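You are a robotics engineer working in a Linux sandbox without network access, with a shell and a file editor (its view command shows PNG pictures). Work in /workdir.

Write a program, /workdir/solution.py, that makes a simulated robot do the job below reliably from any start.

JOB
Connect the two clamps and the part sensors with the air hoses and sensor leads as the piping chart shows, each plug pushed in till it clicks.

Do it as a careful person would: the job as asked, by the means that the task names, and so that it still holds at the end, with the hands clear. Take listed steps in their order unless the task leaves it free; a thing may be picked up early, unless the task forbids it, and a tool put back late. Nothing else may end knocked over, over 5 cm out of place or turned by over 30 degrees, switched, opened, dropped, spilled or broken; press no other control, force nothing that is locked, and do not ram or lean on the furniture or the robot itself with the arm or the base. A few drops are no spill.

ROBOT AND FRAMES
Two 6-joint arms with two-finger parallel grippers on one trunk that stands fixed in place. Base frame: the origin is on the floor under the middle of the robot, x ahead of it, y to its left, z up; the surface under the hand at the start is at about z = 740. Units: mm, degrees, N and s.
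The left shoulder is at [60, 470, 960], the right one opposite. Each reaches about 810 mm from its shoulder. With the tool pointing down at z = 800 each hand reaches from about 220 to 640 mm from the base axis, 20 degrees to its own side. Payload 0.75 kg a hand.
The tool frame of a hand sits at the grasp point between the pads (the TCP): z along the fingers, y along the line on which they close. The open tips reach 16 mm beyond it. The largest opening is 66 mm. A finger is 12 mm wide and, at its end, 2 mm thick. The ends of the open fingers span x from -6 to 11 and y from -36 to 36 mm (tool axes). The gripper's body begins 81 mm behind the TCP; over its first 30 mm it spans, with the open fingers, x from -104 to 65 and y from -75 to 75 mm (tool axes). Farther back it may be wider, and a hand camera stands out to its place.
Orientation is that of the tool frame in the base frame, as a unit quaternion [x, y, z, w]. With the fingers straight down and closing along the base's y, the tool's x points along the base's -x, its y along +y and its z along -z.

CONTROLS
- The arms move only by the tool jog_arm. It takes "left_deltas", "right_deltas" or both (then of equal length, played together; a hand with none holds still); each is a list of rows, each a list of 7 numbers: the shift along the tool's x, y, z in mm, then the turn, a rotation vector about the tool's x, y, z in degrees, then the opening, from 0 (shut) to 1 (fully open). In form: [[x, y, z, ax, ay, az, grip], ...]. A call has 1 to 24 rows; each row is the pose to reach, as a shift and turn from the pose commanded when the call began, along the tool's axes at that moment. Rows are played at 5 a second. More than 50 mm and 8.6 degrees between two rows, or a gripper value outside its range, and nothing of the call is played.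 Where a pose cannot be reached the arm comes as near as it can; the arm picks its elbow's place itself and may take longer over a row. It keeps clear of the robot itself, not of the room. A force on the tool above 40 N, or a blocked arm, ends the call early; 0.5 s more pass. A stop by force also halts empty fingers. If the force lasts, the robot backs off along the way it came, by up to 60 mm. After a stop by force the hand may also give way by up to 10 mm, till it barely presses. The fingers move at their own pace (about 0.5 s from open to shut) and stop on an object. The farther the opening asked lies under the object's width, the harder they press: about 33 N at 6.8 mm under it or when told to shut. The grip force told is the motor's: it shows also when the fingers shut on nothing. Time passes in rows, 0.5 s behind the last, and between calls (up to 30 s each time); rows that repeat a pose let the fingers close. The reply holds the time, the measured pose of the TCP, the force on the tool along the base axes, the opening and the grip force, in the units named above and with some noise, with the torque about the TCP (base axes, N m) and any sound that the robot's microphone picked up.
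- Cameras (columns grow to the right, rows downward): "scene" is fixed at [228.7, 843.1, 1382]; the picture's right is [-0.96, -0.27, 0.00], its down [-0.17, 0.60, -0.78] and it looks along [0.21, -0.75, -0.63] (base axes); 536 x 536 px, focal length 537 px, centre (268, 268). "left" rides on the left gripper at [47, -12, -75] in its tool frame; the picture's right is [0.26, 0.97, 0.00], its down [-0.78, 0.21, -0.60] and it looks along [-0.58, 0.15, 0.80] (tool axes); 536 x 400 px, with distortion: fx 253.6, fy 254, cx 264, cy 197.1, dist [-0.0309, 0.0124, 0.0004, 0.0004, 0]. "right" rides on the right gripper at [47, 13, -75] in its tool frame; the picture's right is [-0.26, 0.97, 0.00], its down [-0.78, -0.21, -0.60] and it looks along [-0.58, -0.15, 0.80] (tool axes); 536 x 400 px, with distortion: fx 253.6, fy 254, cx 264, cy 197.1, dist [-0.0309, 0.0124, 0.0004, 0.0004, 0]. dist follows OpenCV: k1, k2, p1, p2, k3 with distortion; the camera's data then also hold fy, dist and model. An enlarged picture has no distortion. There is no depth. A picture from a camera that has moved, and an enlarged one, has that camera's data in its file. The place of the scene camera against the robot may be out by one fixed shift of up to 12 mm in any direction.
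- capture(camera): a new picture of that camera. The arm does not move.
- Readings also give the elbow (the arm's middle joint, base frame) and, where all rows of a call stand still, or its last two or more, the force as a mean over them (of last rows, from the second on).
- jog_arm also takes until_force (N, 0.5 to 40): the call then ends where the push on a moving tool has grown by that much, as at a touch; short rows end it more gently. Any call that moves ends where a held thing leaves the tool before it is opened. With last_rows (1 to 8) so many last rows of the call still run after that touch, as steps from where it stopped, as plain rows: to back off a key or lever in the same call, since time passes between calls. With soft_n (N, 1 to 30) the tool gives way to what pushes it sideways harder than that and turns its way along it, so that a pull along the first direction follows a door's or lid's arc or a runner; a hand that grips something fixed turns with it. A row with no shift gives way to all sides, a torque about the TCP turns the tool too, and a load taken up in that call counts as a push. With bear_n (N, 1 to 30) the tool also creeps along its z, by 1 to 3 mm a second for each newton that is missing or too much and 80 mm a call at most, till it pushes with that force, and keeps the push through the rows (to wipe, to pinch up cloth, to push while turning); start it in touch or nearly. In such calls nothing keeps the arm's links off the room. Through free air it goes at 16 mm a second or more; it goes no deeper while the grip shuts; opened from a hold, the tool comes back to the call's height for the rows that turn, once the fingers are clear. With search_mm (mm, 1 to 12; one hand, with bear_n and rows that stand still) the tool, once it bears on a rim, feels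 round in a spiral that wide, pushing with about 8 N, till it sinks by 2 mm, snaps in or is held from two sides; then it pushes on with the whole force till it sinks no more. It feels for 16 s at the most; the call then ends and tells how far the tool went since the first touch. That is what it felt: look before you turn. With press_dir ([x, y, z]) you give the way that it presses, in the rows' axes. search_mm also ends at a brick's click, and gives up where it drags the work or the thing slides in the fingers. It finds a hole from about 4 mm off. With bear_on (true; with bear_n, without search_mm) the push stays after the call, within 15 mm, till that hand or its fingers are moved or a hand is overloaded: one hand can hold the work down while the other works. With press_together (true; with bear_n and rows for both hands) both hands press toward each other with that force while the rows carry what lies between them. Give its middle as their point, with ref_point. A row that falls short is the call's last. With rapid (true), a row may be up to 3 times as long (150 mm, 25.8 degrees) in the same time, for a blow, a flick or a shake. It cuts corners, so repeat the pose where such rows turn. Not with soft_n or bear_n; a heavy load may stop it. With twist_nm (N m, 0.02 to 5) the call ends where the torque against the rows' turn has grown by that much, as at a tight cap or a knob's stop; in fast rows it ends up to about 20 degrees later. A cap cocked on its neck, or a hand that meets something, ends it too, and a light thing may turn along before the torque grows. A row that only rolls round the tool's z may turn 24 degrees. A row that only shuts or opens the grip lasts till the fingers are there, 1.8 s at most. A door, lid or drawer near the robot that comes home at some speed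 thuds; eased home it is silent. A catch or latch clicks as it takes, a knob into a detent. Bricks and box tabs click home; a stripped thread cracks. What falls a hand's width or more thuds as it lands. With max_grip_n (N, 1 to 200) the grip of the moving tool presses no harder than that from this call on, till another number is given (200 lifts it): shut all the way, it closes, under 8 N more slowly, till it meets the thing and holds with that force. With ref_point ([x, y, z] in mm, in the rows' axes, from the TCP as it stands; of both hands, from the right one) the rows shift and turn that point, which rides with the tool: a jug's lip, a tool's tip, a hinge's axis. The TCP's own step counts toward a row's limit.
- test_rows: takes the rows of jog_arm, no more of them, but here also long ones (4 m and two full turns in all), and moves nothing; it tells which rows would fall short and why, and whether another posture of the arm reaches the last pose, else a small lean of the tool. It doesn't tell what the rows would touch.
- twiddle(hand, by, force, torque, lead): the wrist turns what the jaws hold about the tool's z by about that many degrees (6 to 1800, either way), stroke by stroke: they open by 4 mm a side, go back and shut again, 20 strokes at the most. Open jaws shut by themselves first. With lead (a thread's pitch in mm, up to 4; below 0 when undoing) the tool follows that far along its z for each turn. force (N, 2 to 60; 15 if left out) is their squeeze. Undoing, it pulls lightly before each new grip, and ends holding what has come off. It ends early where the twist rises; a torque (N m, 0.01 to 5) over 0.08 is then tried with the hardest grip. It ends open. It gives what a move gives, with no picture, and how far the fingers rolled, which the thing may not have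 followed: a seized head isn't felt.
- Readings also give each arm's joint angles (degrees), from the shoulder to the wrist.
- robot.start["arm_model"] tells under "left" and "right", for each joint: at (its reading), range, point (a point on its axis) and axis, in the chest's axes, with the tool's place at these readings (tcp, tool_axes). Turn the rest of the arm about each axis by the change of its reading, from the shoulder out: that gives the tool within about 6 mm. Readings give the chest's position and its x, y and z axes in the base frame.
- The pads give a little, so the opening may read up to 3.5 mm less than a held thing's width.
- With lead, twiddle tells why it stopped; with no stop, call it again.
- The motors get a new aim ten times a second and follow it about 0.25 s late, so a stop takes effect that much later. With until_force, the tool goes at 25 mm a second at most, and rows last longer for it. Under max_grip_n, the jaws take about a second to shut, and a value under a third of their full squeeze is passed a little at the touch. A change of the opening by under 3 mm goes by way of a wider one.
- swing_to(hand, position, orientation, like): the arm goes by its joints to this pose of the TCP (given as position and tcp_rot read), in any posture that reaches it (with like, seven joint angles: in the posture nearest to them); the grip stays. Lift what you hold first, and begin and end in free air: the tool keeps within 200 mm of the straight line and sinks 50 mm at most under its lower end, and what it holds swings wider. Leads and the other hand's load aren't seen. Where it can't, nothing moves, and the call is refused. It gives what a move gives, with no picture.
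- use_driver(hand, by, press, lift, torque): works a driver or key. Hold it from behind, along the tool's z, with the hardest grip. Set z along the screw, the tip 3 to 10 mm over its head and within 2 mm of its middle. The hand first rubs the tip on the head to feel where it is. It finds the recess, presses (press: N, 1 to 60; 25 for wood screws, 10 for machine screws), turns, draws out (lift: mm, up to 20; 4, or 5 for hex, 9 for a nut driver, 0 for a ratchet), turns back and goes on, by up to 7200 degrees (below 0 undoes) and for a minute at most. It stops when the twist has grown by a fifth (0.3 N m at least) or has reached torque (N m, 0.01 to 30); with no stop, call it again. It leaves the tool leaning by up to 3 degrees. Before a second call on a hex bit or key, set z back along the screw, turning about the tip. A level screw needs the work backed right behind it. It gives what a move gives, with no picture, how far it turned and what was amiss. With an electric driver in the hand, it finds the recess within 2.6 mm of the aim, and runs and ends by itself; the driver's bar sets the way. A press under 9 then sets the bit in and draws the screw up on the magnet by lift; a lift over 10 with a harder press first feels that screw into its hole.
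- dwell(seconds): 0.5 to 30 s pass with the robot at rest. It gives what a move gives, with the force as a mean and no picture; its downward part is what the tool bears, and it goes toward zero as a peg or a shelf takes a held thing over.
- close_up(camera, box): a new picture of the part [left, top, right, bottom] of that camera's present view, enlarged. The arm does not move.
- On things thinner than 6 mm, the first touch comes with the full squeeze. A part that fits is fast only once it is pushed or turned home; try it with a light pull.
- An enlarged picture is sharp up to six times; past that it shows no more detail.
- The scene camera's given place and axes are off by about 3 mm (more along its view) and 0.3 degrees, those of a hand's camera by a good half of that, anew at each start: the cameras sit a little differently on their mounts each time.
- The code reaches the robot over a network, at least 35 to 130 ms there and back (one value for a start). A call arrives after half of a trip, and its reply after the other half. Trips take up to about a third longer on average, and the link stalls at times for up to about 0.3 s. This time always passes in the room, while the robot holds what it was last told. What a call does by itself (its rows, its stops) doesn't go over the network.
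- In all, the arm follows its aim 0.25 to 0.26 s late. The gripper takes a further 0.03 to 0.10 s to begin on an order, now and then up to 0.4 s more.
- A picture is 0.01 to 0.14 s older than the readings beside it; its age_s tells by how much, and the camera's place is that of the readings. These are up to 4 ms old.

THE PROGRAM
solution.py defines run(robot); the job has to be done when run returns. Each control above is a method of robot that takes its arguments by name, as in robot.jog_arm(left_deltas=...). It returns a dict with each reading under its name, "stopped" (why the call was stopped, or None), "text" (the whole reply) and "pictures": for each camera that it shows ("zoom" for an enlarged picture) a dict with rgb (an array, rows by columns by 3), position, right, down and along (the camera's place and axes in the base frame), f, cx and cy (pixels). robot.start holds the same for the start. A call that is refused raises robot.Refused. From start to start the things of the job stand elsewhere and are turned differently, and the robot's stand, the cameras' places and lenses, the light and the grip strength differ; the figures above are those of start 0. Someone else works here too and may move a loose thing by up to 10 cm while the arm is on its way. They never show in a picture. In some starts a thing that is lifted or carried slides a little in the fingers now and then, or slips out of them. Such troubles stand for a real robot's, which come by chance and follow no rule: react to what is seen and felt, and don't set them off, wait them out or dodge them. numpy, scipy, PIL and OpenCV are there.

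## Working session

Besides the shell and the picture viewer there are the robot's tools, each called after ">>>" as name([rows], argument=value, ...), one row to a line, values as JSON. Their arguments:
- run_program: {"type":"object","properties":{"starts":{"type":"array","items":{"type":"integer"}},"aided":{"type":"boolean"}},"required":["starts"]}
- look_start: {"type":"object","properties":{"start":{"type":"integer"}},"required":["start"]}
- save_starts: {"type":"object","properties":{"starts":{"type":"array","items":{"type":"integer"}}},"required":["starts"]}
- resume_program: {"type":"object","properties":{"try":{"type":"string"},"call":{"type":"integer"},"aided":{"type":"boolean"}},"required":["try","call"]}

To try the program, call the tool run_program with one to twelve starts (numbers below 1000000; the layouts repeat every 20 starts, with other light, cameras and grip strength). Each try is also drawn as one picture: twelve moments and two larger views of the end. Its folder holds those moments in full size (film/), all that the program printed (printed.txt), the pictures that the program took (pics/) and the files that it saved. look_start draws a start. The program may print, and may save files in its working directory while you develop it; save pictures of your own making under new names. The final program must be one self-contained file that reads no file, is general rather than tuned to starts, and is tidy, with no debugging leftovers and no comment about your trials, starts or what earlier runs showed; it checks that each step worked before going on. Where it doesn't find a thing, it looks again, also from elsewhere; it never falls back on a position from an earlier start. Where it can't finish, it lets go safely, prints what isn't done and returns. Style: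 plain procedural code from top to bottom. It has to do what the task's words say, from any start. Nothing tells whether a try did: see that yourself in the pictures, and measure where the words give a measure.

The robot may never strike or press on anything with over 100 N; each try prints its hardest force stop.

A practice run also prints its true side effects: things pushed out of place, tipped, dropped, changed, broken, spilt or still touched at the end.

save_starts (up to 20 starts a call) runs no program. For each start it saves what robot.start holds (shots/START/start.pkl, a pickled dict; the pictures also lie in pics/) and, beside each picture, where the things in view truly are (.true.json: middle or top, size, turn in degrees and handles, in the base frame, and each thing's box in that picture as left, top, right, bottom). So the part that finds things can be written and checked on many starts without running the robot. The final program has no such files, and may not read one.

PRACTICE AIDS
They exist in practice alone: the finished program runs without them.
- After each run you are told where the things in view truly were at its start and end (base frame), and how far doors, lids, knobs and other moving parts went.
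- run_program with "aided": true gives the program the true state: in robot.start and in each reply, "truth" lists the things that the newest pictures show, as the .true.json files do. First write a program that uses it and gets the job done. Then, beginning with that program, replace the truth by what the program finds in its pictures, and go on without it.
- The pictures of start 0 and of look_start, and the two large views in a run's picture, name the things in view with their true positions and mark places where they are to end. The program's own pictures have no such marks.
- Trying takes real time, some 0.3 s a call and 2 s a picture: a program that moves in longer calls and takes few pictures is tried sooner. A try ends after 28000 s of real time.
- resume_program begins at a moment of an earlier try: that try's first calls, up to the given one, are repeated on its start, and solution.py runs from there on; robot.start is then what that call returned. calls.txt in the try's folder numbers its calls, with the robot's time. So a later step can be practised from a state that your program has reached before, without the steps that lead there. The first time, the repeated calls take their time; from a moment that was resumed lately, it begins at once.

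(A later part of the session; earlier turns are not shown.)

```bash
cd /workdir; ls; ls dev dev/src tmp runs; wc -l dev/src/*.py; cat dev/src/10_head.py dev/src/20_arm.py
```

```text
dev
pics
runs
shots
solution.py
start0
tmp
dev:
__pycache__
aided012.py
ba.py
ba2.py
ba3.py
bot.py
build.py
cal1.py
cal2.py
cal3.py
dbg.py
fake.py
fric.py
kin.py
main.py
plan009.py
plate.py
reach.py
rect.py
src

dev/src:
10_head.py
20_arm.py
30_view.py
40_plate.py
50_travel.py
60_plugs.py
70_handle.py
90_run.py

runs:
002_start2
003_start2
004_start0
005_start0
006_start0
007_start0
008_start0
009_start0
010_start0
010_start20
011_start0
011_start1
011_start14
011_start19
011_start2
011_start3
011_start5
011_start6
012_start0
012_start10
012_start5
013_start0
013_start5
014_start0
014_start5

tmp:
a.png
b.png
cal009.pkl
cal010.pkl
charts.py
dry
mont.py
pk.py
plan009.pkl
poses004.pkl
scenes0.png
scenes12.png
scenes18.png
scenes6.png
t1.py
t2.py
v.py
   99 dev/src/10_head.py
  155 dev/src/20_arm.py
  104 dev/src/30_view.py
  156 dev/src/40_plate.py
  159 dev/src/50_travel.py
    2 dev/src/60_plugs.py
  118 dev/src/70_handle.py
   13 dev/src/90_run.py
  806 total
"""Pipes the clamp test plate: finds each line, takes its plugs one by one and clicks them into their sockets."""
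from types import SimpleNamespace

import cv2
import numpy as np
from scipy.spatial.transform import Rotation

X, Y, Z = np.eye(3)
TABLE = 740.0
SIDES = {"left": 1, "right": -1}

# The piping chart: side of the plate, colour of the line, socket at the device, socket at the middle block.
CHART = [
    ("left", "yellow", "left PART", "B"), ("right", "yellow", "right PART", "C"),
    ("left", "yellow", "left ARM", "A"), ("right", "yellow", "right ARM", "D"),
    ("left", "blue", "left SHUT", "1"), ("right", "blue", "right SHUT", "3"),
    ("left", "black", "left OPEN", "2"), ("right", "black", "right OPEN", "4"),
]

# The plate in its own frame: x away from the robot, y to the left, z up from the table.
SOCKET_TOP, LABEL_TOP = 52.0, 44.85
SOCKETS = {
    "1": (-40, 54), "2": (-40, 18), "3": (-40, -18), "4": (-40, -54),
    "A": (40, 54), "B": (40, 18), "C": (40, -18), "D": (40, -54),
    "left SHUT": (-40, 157), "left OPEN": (-40, 210), "left ARM": (-40, 265), "left PART": (40, 162),
    "right SHUT": (-40, -157), "right OPEN": (-40, -210), "right ARM": (-40, -265), "right PART": (40, -162),
}
SOCKET_COLOUR = {socket: line[1] for line in CHART for socket in line[2:]}
BLOCKS = [  # x from, x to, |y| from, |y| to, top
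    (-75, 75, 0, 360, 7), (-68, -22, 0, 76, 46), (12, 58, 0, 76, 46), (-68, -22, 136, 231, 46),
    (-68, -10, 231, 305, 46), (-50, 55, 307, 325, 50), (22, 58, 262, 307, 46), (12, 58, 141, 208, 46),
    (120, 300, 0, 450, 220),
]
STAND = (-300, 185, -900, 900, 833)


class Trouble(Exception):
    """A step did not work."""


# ---------------------------------------------------------------- geometry

def length(v):
    return np.linalg.norm(v, axis=-1)


def unit(v):
    return v / (length(v)[..., None] + 1e-12)


def turn(vector):
    vector = np.asarray(vector, float)
    return Rotation.from_rotvec(vector.reshape(-1, 3)).as_matrix().reshape(vector.shape + (3,))


def turn_vector(matrix):
    return Rotation.from_matrix(matrix.reshape(-1, 3, 3)).as_rotvec().reshape(matrix.shape[:-1])


def pose(rotation, position):
    frame = np.zeros(np.broadcast_shapes(np.shape(rotation)[:-2], np.shape(position)[:-1]) + (4, 4))
    frame[..., :3, :3], frame[..., :3, 3], frame[..., 3, 3] = rotation, position, 1
    return frame


def shifted(frame, shift):
    return pose(frame[..., :3, :3], frame[..., :3, 3] + shift)


def inverse(frame):
    return np.linalg.inv(frame)


def apply(frame, points):
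    return points @ frame[:3, :3].T + frame[:3, 3]


def twist(frame):
    return np.concatenate([turn_vector(frame[..., :3, :3]), frame[..., :3, 3]], -1)


def untwist(vector):
    return pose(turn(vector[..., :3]), vector[..., 3:])


def across(axis):
    """Two unit vectors square to the axis and to each other; the first is the upper one."""
    level = unit(np.cross(axis, Z + 1e-3 * X))
    return np.cross(level, axis), level


def attitude(heading, lean):
    """The tool pointing down, leant by so many degrees towards a heading."""
    return turn(np.radians(heading) * Z) @ turn(np.radians(180 - lean) * Y)


def median(values):
    return float(np.median(values)) if np.size(values) else 0.0


# ---------------------------------------------------------------- arms

JOINTS = [0, 1, 3, 4, 5, 6]
AXES = np.array([Z, Y, Y, Z, Y, Z])
LINKS = np.array([[0, 0, 0], [59.55, 0, 300], [0, 0, 300], [0, 0, 0], [0, 0, 0], [0, 0, 199.7]])
PLAY = np.radians([0.2, 0.5, 0.32, 0.18, 0.1, 0.35])  # how far friction lets each joint trail its command
FULL_OPENING = 66.0


def new_arm(start, name):
    """An arm's state. Its errors are six joint offsets, four sags and the twist of the camera's mount."""
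    model = start["arm_model"][name]
    signs = np.array([1, 1, 1, 1, 1, 1]) if model["axis"][0][2] > 0 else np.array([-1, 1, 1, -1, 1, -1])
    return SimpleNamespace(
        name=name, signs=signs, shoulder=np.add(model["point"][1], start["chest position"]),
        limits=np.sort(np.radians(model["range"])[JOINTS] * signs[:, None]), errors=np.zeros(16),
        aim=None, play=np.zeros(6), opening=FULL_OPENING, gains=np.ones(3), calibrated=False)


def chain(arm, q):
    """The tool's pose, and a point on the axis of each joint with that axis."""
    turns = turn(q[..., None] * AXES)
    rotation, point = np.eye(3), arm.shoulder + 0 * q[..., :3]
    points, axes = [], []
    for joint in range(6):
        rotation = rotation @ turns[..., joint, :, :]
        points.append(point)
        axes.append(rotation @ AXES[joint])
        point = point + rotation @ LINKS[joint]
    return pose(rotation, point), np.stack(points, -2), np.stack(axes, -2)


def forward(arm, q):
    return chain(arm, q)[0]


def backward(arm, tool, branch):
    """Joint angles for tool poses with the wrist bent one way or the other, and the room left to the limits."""
    to_wrist = tool[..., :3, 3] - LINKS[5, 2] * tool[..., :3, 2] - arm.shoulder
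    yaw = np.arctan2(to_wrist[..., 1], to_wrist[..., 0])
    reach, upper, fore = length(to_wrist), length(LINKS[1]), LINKS[2, 2]
    slope = np.arccos(to_wrist[..., 2] / reach)
    rise = np.arccos(np.clip((upper ** 2 + reach ** 2 - fore ** 2) / (2 * upper * reach), -1, 1))
    fall = np.arccos(np.clip((fore ** 2 + reach ** 2 - upper ** 2) / (2 * fore * reach), -1, 1))
    shoulder, forearm = slope - rise - np.arctan2(LINKS[1, 0], LINKS[1, 2]), slope + fall
    wrist = np.swapaxes(turn(yaw[..., None] * Z) @ turn(forearm[..., None] * Y), -1, -2) @ tool[..., :3, :3]
    q = np.stack([yaw, shoulder, forearm - shoulder,
                  np.arctan2(branch * wrist[..., 1, 2], branch * wrist[..., 0, 2]),
                  branch * np.arccos(np.clip(wrist[..., 2, 2], -1, 1)),
                  np.arctan2(branch * wrist[..., 2, 1], -branch * wrist[..., 2, 0])], -1)
    room = np.degrees(np.minimum(q - arm.limits[:, 0], arm.limits[:, 1] - q)).min(-1)
    return q, np.minimum(room, (upper + fore - 4 - reach) / 2)


def polish(arm, q, goal, joints=6, rounds=3):
    """Joint angles near q for the goal; with three joints, for its position alone."""
    q = q.copy()
    for _ in range(rounds):
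        tool, points, axes = chain(arm, q)
        rates = np.concatenate([np.cross(axes, tool[..., None, :3, 3] - points), 200 * axes], -1)[..., :joints, :joints]
        swing = turn_vector(goal[..., :3, :3] @ np.swapaxes(tool[..., :3, :3], -1, -2))
        miss = np.concatenate([goal[..., :3, 3] - tool[..., :3, 3], 200 * swing], -1)[..., :joints, None]
        change = np.linalg.solve(rates @ np.swapaxes(rates, -1, -2) + 100 * np.eye(joints), rates @ miss)
        q[..., :joints] += np.clip(change[..., 0], -0.3, 0.3)
    return q


def joint_error(arm, q, errors):
    """How far the joints truly stand from their readings."""
    tool, points, axes = chain(arm, q)
    weight_at = tool[..., None, :3, 3] - 120 * tool[..., None, :3, 2]
    lever = (np.cross(weight_at - points, -Z) * axes).sum(-1) / 1000
    return errors[:6] + lever * np.r_[0, errors[6:10], 0]


def take_reply(cell, reply):
    """Keeps the newest readings: q is the joints as read, true_q and tool are the best guess of the truth."""
    cell.reply = reply
    for name, arm in cell.arms.items():
        read = pose(Rotation.from_quat(reply[name + "_tcp_rot"]).as_matrix(), reply[name + "_position"])
        arm.q = polish(arm, np.radians(reply[name + "_joint angles"])[JOINTS] * arm.signs, read, rounds=1)
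        arm.true_q = arm.q + joint_error(arm, arm.q, arm.errors)
        arm.tool = forward(arm, arm.true_q)
        arm.width = reply[name + "_opening"]
        if arm.aim is None or length(arm.aim[:3, 3] - read[:3, 3]) > 25:
            arm.aim, arm.play = read, np.zeros(6)
    return reply


def jog(cell, arm, aims, **options):
    """One call of jog_arm through these commanded poses."""
    steps = twist(inverse(arm.aim) @ aims)
    rows = np.c_[steps[:, 3:], np.degrees(steps[:, :3]), np.full(len(steps), arm.opening / FULL_OPENING)]
    try:
        reply = cell.robot.jog_arm(**{arm.name + "_deltas": rows.tolist()}, **options)
    except cell.robot.Refused as refusal:
        raise Trouble(f"a move was refused: {refusal}")
    arm.aim = None if reply["stopped"] or options else aims[-1]
    return take_reply(cell, reply)


def set_opening(cell, arm, opening):
    arm.opening = opening
    jog(cell, arm, np.array([arm.aim] * 2))


def joint_path(arm, begin, end, count=40):
    """From one posture to another: the wrist's joints turn evenly while the TCP keeps to the straight line."""
    share = np.linspace(0, 1, count + 1)[1:, None]
    first, last = forward(arm, np.array([begin, end]))[:, :3, 3]
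    path = polish(arm, begin + share * (end - begin), pose(np.eye(3), first + share * (last - first)), 3, 4)
    return np.clip(path, arm.limits[:, 0], arm.limits[:, 1])


def drive(cell, arm, postures, pace=40.0):
    """Moves through the postures at so many mm a row, easing out and allowing for the joints' friction."""
    stops = [arm.true_q] + list(postures)
    path = np.vstack([stops[0]] + [joint_path(arm, a, b) for a, b in zip(stops, stops[1:])])
    steps = twist(inverse(forward(arm, path[:-1])) @ forward(arm, path[1:]))
    cost = np.maximum.reduce([length(steps[:, 3:]) / pace, np.degrees(length(steps[:, :3])) / 7,
                              np.degrees(np.abs(np.diff(path, axis=0))).max(1) / 14])
    done = np.r_[0, np.cumsum(cost + 1e-9)]
    brake = min(done[-1], 0.6)
    marks = np.r_[np.linspace(0, done[-1] - brake, int(np.ceil(done[-1] - brake)) + 1)[1:],
                  done[-1] - brake * np.array([0.45, 0.15, 0])]
    wanted = np.stack([np.interp(marks, done, joint) for joint in path.T], 1)
    wanted -= joint_error(arm, wanted, arm.errors)
    trail = np.clip(polish(arm, arm.q, arm.aim) - arm.q - arm.play, -0.025, 0.025)
    orders = []
    for change, q in zip(np.diff(np.vstack([arm.q, wanted]), axis=0), wanted):
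        arm.play = np.clip(arm.play + 5 * change, -PLAY, PLAY)
        orders.append(q + trail + arm.play)
    aims = [arm.aim]
    for aim in forward(arm, np.array(orders)):
        step = twist(inverse(aims[-1]) @ aim)
        parts = int(max(length(step[3:]) / 49, np.degrees(length(step[:3])) / 8.4)) + 1
        aims += list(aims[-1] @ untwist(step * np.arange(1, parts + 1)[:, None] / parts))
    for first in range(1, len(aims), 24):
        reply = jog(cell, arm, np.array(aims[first:first + 24]))
        if reply["stopped"]:
            raise Trouble(f"the {arm.name} arm was stopped: {reply['stopped']}")


def posture_for(arm, tool, near):
    """The posture for a tool pose that lies nearest to another one, or None."""
    options = [backward(arm, tool, branch) for branch in (1, -1)]
    options = [q for q, room in options if room > 0]
    return min(options, key=lambda q: np.abs(q - near).sum(), default=None)


def nudge(cell, arm, tool, pace=12.0):
    """A short straight move."""
    drive(cell, arm, [np.clip(polish(arm, arm.true_q, tool, rounds=8), *arm.limits.T)], pace)
```

```bash
cd /workdir; cat dev/src/30_view.py dev/src/40_plate.py
```

```text
# ---------------------------------------------------------------- pictures

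# Outlines of the fully open fingers in the left hand's picture, as slopes of the rays; the right one is mirrored.
FINGER_OUTLINES = [[(-1.2, -0.28), (-0.305, -0.335), (-0.295, -0.2), (-0.8, 0.73), (-1.0, 0.9), (-1.2, 0.9)],
                   [(0.34, -0.18), (1.2, 0.23), (1.2, 0.9), (0.45, 0.9), (0.27, -0.075)]]


def pixels(view, points):
    """Where points, given in the camera's frame, show in its picture."""
    slope = points[..., :2] / np.maximum(points[..., 2:], 5)
    square = np.minimum((slope ** 2).sum(-1, keepdims=True), 3)
    return slope * (1 + view.bend[0] * square + view.bend[1] * square ** 2) * view.focal + view.centre


def project(view, points):
    return pixels(view, apply(inverse(view.pose), points))


def rays(view, spots):
    """Directions, in the base frame, of the rays through these pixels."""
    slope = bent = (spots - view.centre) / view.focal
    for _ in range(3):
        square = (slope ** 2).sum(-1, keepdims=True)
        slope = bent / (1 + view.bend[0] * square + view.bend[1] * square ** 2)
    return unit(np.concatenate([slope, np.ones_like(square)], -1)) @ view.pose[:3, :3].T


def sample(image, spots):
    """The image at these pixels, zero outside it."""
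    flat = spots.reshape(-1, 2).astype(np.float32)
    count = len(flat)
    flat = np.pad(flat, ((0, 1024 - count % 1024), (0, 0))).reshape(-1, 1024, 2)
    values = cv2.remap(image, flat, None, cv2.INTER_LINEAR).reshape((-1,) + image.shape[2:])
    return values[:count].reshape(spots.shape[:-1] + image.shape[2:])


def blur(image, sigma):
    return cv2.GaussianBlur(image, (0, 0), sigma)


def camera_pose(arm, q, mount, errors):
    return forward(arm, q + joint_error(arm, q, errors)) @ mount @ untwist(errors[10:])


def take_view(cell, arm, box=None):
    """A picture from the arm's camera, whole or enlarged, with the camera's pose and the part free of fingers."""
    if box is None:
        picture = take_reply(cell, {**cell.reply, **cell.robot.capture(camera=arm.name)})["pictures"][arm.name]
    else:
        picture = take_reply(cell, {**cell.reply, **cell.robot.close_up(camera=arm.name, box=box)})["pictures"]["zoom"]
    axes = Rotation.from_matrix(np.array([picture["right"], picture["down"], picture["along"]]).T).as_matrix()
    view = SimpleNamespace(
        arm=arm, q=arm.q, mount=inverse(forward(arm, arm.q)) @ pose(axes, picture["position"]),
        rgb=picture["rgb"].astype(np.float32), focal=np.array([picture["f"], picture.get("fy", picture["f"])]),
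        centre=np.array([picture["cx"], picture["cy"]]) - 0.5, bend=picture.get("dist", np.zeros(2)))
    view.pose = camera_pose(arm, view.q, view.mount, arm.errors)
    view.free = np.zeros(view.rgb.shape[:2], np.float32)
    view.free[2:-2, 2:-2] = 1
    for outline in FINGER_OUTLINES:
        corners = pixels(view, 100 * np.c_[np.array(outline) * [SIDES[arm.name], 1], np.ones(len(outline))])
        cv2.fillPoly(view.free, [corners.round().astype(np.int32)], 0)
    return view


def looking_at(arm, point, rotation, distance):
    """The tool pose from which the camera has the point in the middle of its picture."""
    side = SIDES[arm.name]
    camera, along = np.array([47, -12.6 * side, -75]), np.array([-0.576, 0.152 * side, 0.803])
    return pose(rotation, point - rotation @ (camera + distance * along))


def edge_rates(view, points, normals):
    """How points in the camera's frame move along normals in the picture, per twist of the points."""
    depth = np.maximum(points[:, 2], 5)
    rate = np.c_[normals, -(normals * points[:, :2]).sum(1) / depth] * (view.focal[0] / depth)[:, None]
    return np.c_[np.cross(points, rate), rate]


def edge_normals(view, points, tangents):
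    spots = pixels(view, points)
    along = unit(pixels(view, points + 0.5 * tangents) - spots)
    return spots, np.c_[-along[:, 1], along[:, 0]]


def best_peaks(strength, offsets, reach, least, enough):
    """In each row, the offset of the strong peak nearest to the middle, and whether there is one."""
    before, middle, after = strength[:, :-2], strength[:, 1:-1], strength[:, 2:]
    worth = np.minimum(middle, enough) + 0.05 * middle
    worth = worth * ((middle >= before) & (middle > after) & (middle > least)) * np.exp(-0.5 * (offsets[1:-1] / reach) ** 2)
    at = np.arange(len(strength)), worth.argmax(1)
    fraction = 0.5 * (before[at] - after[at]) / (before[at] - 2 * middle[at] + after[at] - 1e-9)
    return offsets[1:-1][at[1]] + np.clip(fraction, -1, 1), worth[at] > 0


def robust_step(rates, misses, weights, reach, prior, drift):
    """The step that best explains the misses, heeding less those that do not agree, and the misses' information."""
    step = np.zeros(len(prior))
    for scale in reach / np.array([2, 3, 4, 5]):
        trust = weights / (1 + ((misses - rates @ step) / scale) ** 2) ** 2 / max(scale, 1) ** 2
        information = rates.T @ (rates * trust[:, None])
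        step = np.linalg.solve(information + prior, rates.T @ (trust * misses) - prior @ drift)
    return step, information


# ---------------------------------------------------------------- the plate, and the arms' errors against it

CHANNEL = {"yellow": 0, "blue": 1, "black": 2}
ERROR_SPREAD = np.r_[np.radians([3] * 6 + [1.5] * 4 + [0.25] * 3), [1.5] * 3]


def plate_edges():
    """Points on the rims of the labels and holes, the rims' directions there, and the channel that shows them."""
    points, outward, channels = [], [], []
    for name, (x, y) in SOCKETS.items():
        colour = SOCKET_COLOUR[name]
        middle, half = np.array([x - 18.1, y, LABEL_TOP]), 10.8 if len(name) == 1 else 16.9
        for sign in (-1, 1):
            points += [middle + (6 * sign, half * share, 0) for share in np.linspace(-0.85, 0.85, 7)]
            points += [middle + (6 * share, half * sign, 0) for share in np.linspace(-0.7, 0.7, 4)]
            outward += [sign * X] * 7 + [sign * Y] * 4
        ring = turn(np.arange(12)[:, None] * np.pi / 6 * Z) @ X
        points += list((x, y, SOCKET_TOP) + ring * (5.18 if colour == "yellow" else 4.32))
        outward += list(ring)
        channels += [CHANNEL[colour]] * 22 + [CHANNEL["black"]] * 12
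    return np.array(points), np.cross(Z, outward), np.array(channels)


PLATE_EDGES = plate_edges()


def contrast(view):
    """Yellowness, blueness and darkness, each against the brightness round about."""
    red, green, blue = cv2.split(blur(view.rgb * view.arm.gains.astype(np.float32), 0.7))
    bright = np.maximum(np.maximum(red, green), blue)
    return np.dstack([np.minimum(red, green) - blue, blue - red, -bright]) / (blur(bright, 12) + 25)[..., None]


def track_plate(view, maps, camera, reaches, spread):
    """Fits the camera's pose in the plate's frame to the rims; gives it, its information and the rims that fit."""
    points, tangents, channels = PLATE_EDGES
    first = placed = inverse(camera)
    prior = np.diag(np.repeat(spread, 3) ** -2.0)
    for reach in reaches:
        seen = apply(placed, points)
        spots, normals = edge_normals(view, seen, tangents @ placed[:3, :3].T)
        offsets = np.arange(-reach - 2, reach + 3)
        profiles = sample(maps, spots[:, None] + offsets[:, None] * normals[:, None])[np.arange(len(seen)), :, channels]
        misses, found = best_peaks(profiles[:, :-2] - profiles[:, 2:], offsets[1:-1], reach, 0.1, 0.35)
        found &= (seen[:, 2] > 20) & (sample(view.free, spots) > 0.9)
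        rates = edge_rates(view, seen, normals)
        step, information = robust_step(rates, misses, found, reach, prior, twist(placed @ inverse(first)))
        placed = untwist(step) @ placed
    return inverse(placed), information, int((found & (np.abs(misses - rates @ step) < 0.8)).sum())


def slide_plate(view, maps, camera, span):
    """The camera turned so that the plate's rims lie best on the picture, searched over so many pixels."""
    points, tangents, channels = PLATE_EDGES
    placed = inverse(camera)
    spots, normals = edge_normals(view, apply(placed, points), tangents @ placed[:3, :3].T)
    shifts = np.mgrid[-span:span + 1:2, -span:span + 1:2].reshape(2, -1).T
    moved, soft, each = spots[:, None] + shifts, blur(maps, 1.5), np.arange(len(spots))
    rise = (sample(soft, moved - 2.5 * normals[:, None]) - sample(soft, moved + 2.5 * normals[:, None]))[each, :, channels]
    shift = shifts[(np.clip(rise, -0.3, 0.3) * sample(view.free, moved)).sum(0).argmax()]
    middle = np.average(spots, 0, sample(view.free, spots) + 1e-9)
    before, after = rays(view, np.array([middle, middle + shift])) @ view.pose[:3, :3]
    return camera @ pose(turn(np.cross(after, before)), np.zeros(3))


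def search_plate(view, maps):
    """The likeliest poses of the camera in the plate's frame, from one picture with a poorly known pose."""
    marks = [(x - 18, y, CHANNEL[SOCKET_COLOUR[name]]) for name, (x, y) in SOCKETS.items()]
    marks += [(x, y, CHANNEL["black"]) for x, y in SOCKETS.values()] + [(45, 150, 1), (45, -150, 1)]
    marks = np.array(marks)
    spots = np.clip(blur(maps, 1.5) - blur(maps, 5), -0.25, 0.25) * cv2.erode(view.free, np.ones((7, 7)))[..., None]
    x, y = np.meshgrid(np.arange(270, 811, 3.0), np.arange(-660, 661, 3.0), indexing="ij")
    ground = np.dstack([x, y, np.full_like(x, TABLE + 47)])
    rows, columns = len(x) - 80, len(x[0]) - 200
    found = []
    for tilt in np.radians(np.mgrid[-6:7:3, -6:7:3, :1].reshape(3, -1).T):
        camera = pose(turn(tilt) @ view.pose[:3, :3], view.pose[:3, 3])
        flat = sample(spots, pixels(view, apply(inverse(camera), ground)))
        for yaw in np.radians(np.arange(-20, 21, 2)):
            cells = (marks[:, :2] @ turn(yaw * Z)[:2, :2].T / 3).round().astype(int).clip([-40, -100], [40, 100]) + (40, 100)
            score = sum(flat[i:i + rows, j:j + columns, channel] for (i, j), channel in zip(cells, marks[:, 2]))
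            i, j = np.unravel_index(score.argmax(), score.shape)
            found.append((score[i, j], inverse(pose(turn(yaw * Z), ground[i + 40, j + 100] - 47 * Z)) @ camera))
    return [camera for _, camera in sorted(found, key=lambda item: -item[0])[:10]]


def plate_pose(place):
    return pose(turn(place[3] * Z), place[:3])


def calibrate(cell):
    """Fits the plate's place and the errors of both arms to all the sightings of the plate."""
    arms = list(cell.arms.values())
    groups = [[np.array(column) for column in zip(*cell.sightings[arm.name])] for arm in arms]
    spread = np.r_[300, 300, 1.5, 1, ERROR_SPREAD, ERROR_SPREAD]
    usual = np.r_[540, 0, TABLE, np.zeros(33)]

    def misses(guess):
        parts = []
        for arm, errors, group in zip(arms, guess[4:].reshape(2, 16), groups):
            if group:
                q, mount, seen, weight = group
                miss = twist(inverse(plate_pose(guess[:4]) @ seen) @ camera_pose(arm, q, mount, errors))
                parts.append((weight @ miss[..., None])[..., 0])
        return np.vstack(parts)

    guess = np.r_[cell.place, arms[0].errors, arms[1].errors]
    for scale in (1000, 10, 4, 4):
        miss = misses(guess)
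        rates = np.array([(misses(guess + step) - miss).ravel() * 1e4 for step in np.diag(spread) * 1e-4])
        trust = np.repeat(1 / (1 + (length(miss) / scale) ** 2), 6)
        guess = guess - spread * np.linalg.solve((rates * trust) @ rates.T + np.eye(36),
                                                 (rates * trust) @ miss.ravel() + (guess - usual) / spread)
    cell.place, cell.plate = guess[:4], plate_pose(guess[:4])
    arms[0].errors, arms[1].errors = guess[4:].reshape(2, 16)
    take_reply(cell, cell.reply)


def sight_plate(cell, view):
    """Looks for the plate in a picture. Where it shows, learns from it and sets the picture's pose by it."""
    arm, maps = view.arm, contrast(view)
    if not cell.sightings[arm.name]:
        guesses, reaches, spread = search_plate(view, maps), (8, 5, 3, 2, 2), (0.06, 20)
    elif not arm.calibrated:
        guesses = [slide_plate(view, maps, inverse(cell.plate) @ view.pose, 30)]
        reaches, spread = (8, 5, 3, 2, 2), (0.04, 12)
    else:
        guesses, reaches, spread = [inverse(cell.plate) @ view.pose], (9, 5, 3, 2, 2), (0.01, 3)
    fits = [track_plate(view, maps, guess, reaches, spread) for guess in guesses]
    camera, information, view.rims = max(fits, key=lambda fit: fit[2])
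    if view.rims < (40 if arm.calibrated else 110):
        return False
    doubt = np.linalg.inv(information + 1e-6 * np.eye(6)) + np.diag(np.repeat([0.0025, 0.7], 3) ** 2)
    if not any(cell.sightings.values()):
        plate = view.pose @ inverse(camera)
        cell.place = np.r_[plate[:2, 3], TABLE, np.arctan2(plate[1, 0], plate[0, 0])]
    cell.sightings[arm.name].append((view.q, view.mount, camera, np.linalg.cholesky(np.linalg.inv(doubt)).T))
    calibrate(cell)
    view.pose = cell.plate @ camera
    return True


def balance_colours(cell, view):
    """Sets the camera's colour gains so that the table in front of the plate gets its usual colour."""
    ground = np.mgrid[-260:-90:4, -450:450:4, :1].reshape(3, -1).T
    spots = project(view, apply(cell.plate, ground))
    colours = sample(view.rgb, spots)[sample(view.free, spots) > 0.9]
    if len(colours) > 300:
        gains = np.array([1.0, 0.95, 0.76]) / np.median(colours / (colours.sum(1, keepdims=True) + 1), 0)
        view.arm.gains = gains / gains[1]


def socket_point(cell, name):
    return apply(cell.plate, np.r_[SOCKETS[name], SOCKET_TOP])
```

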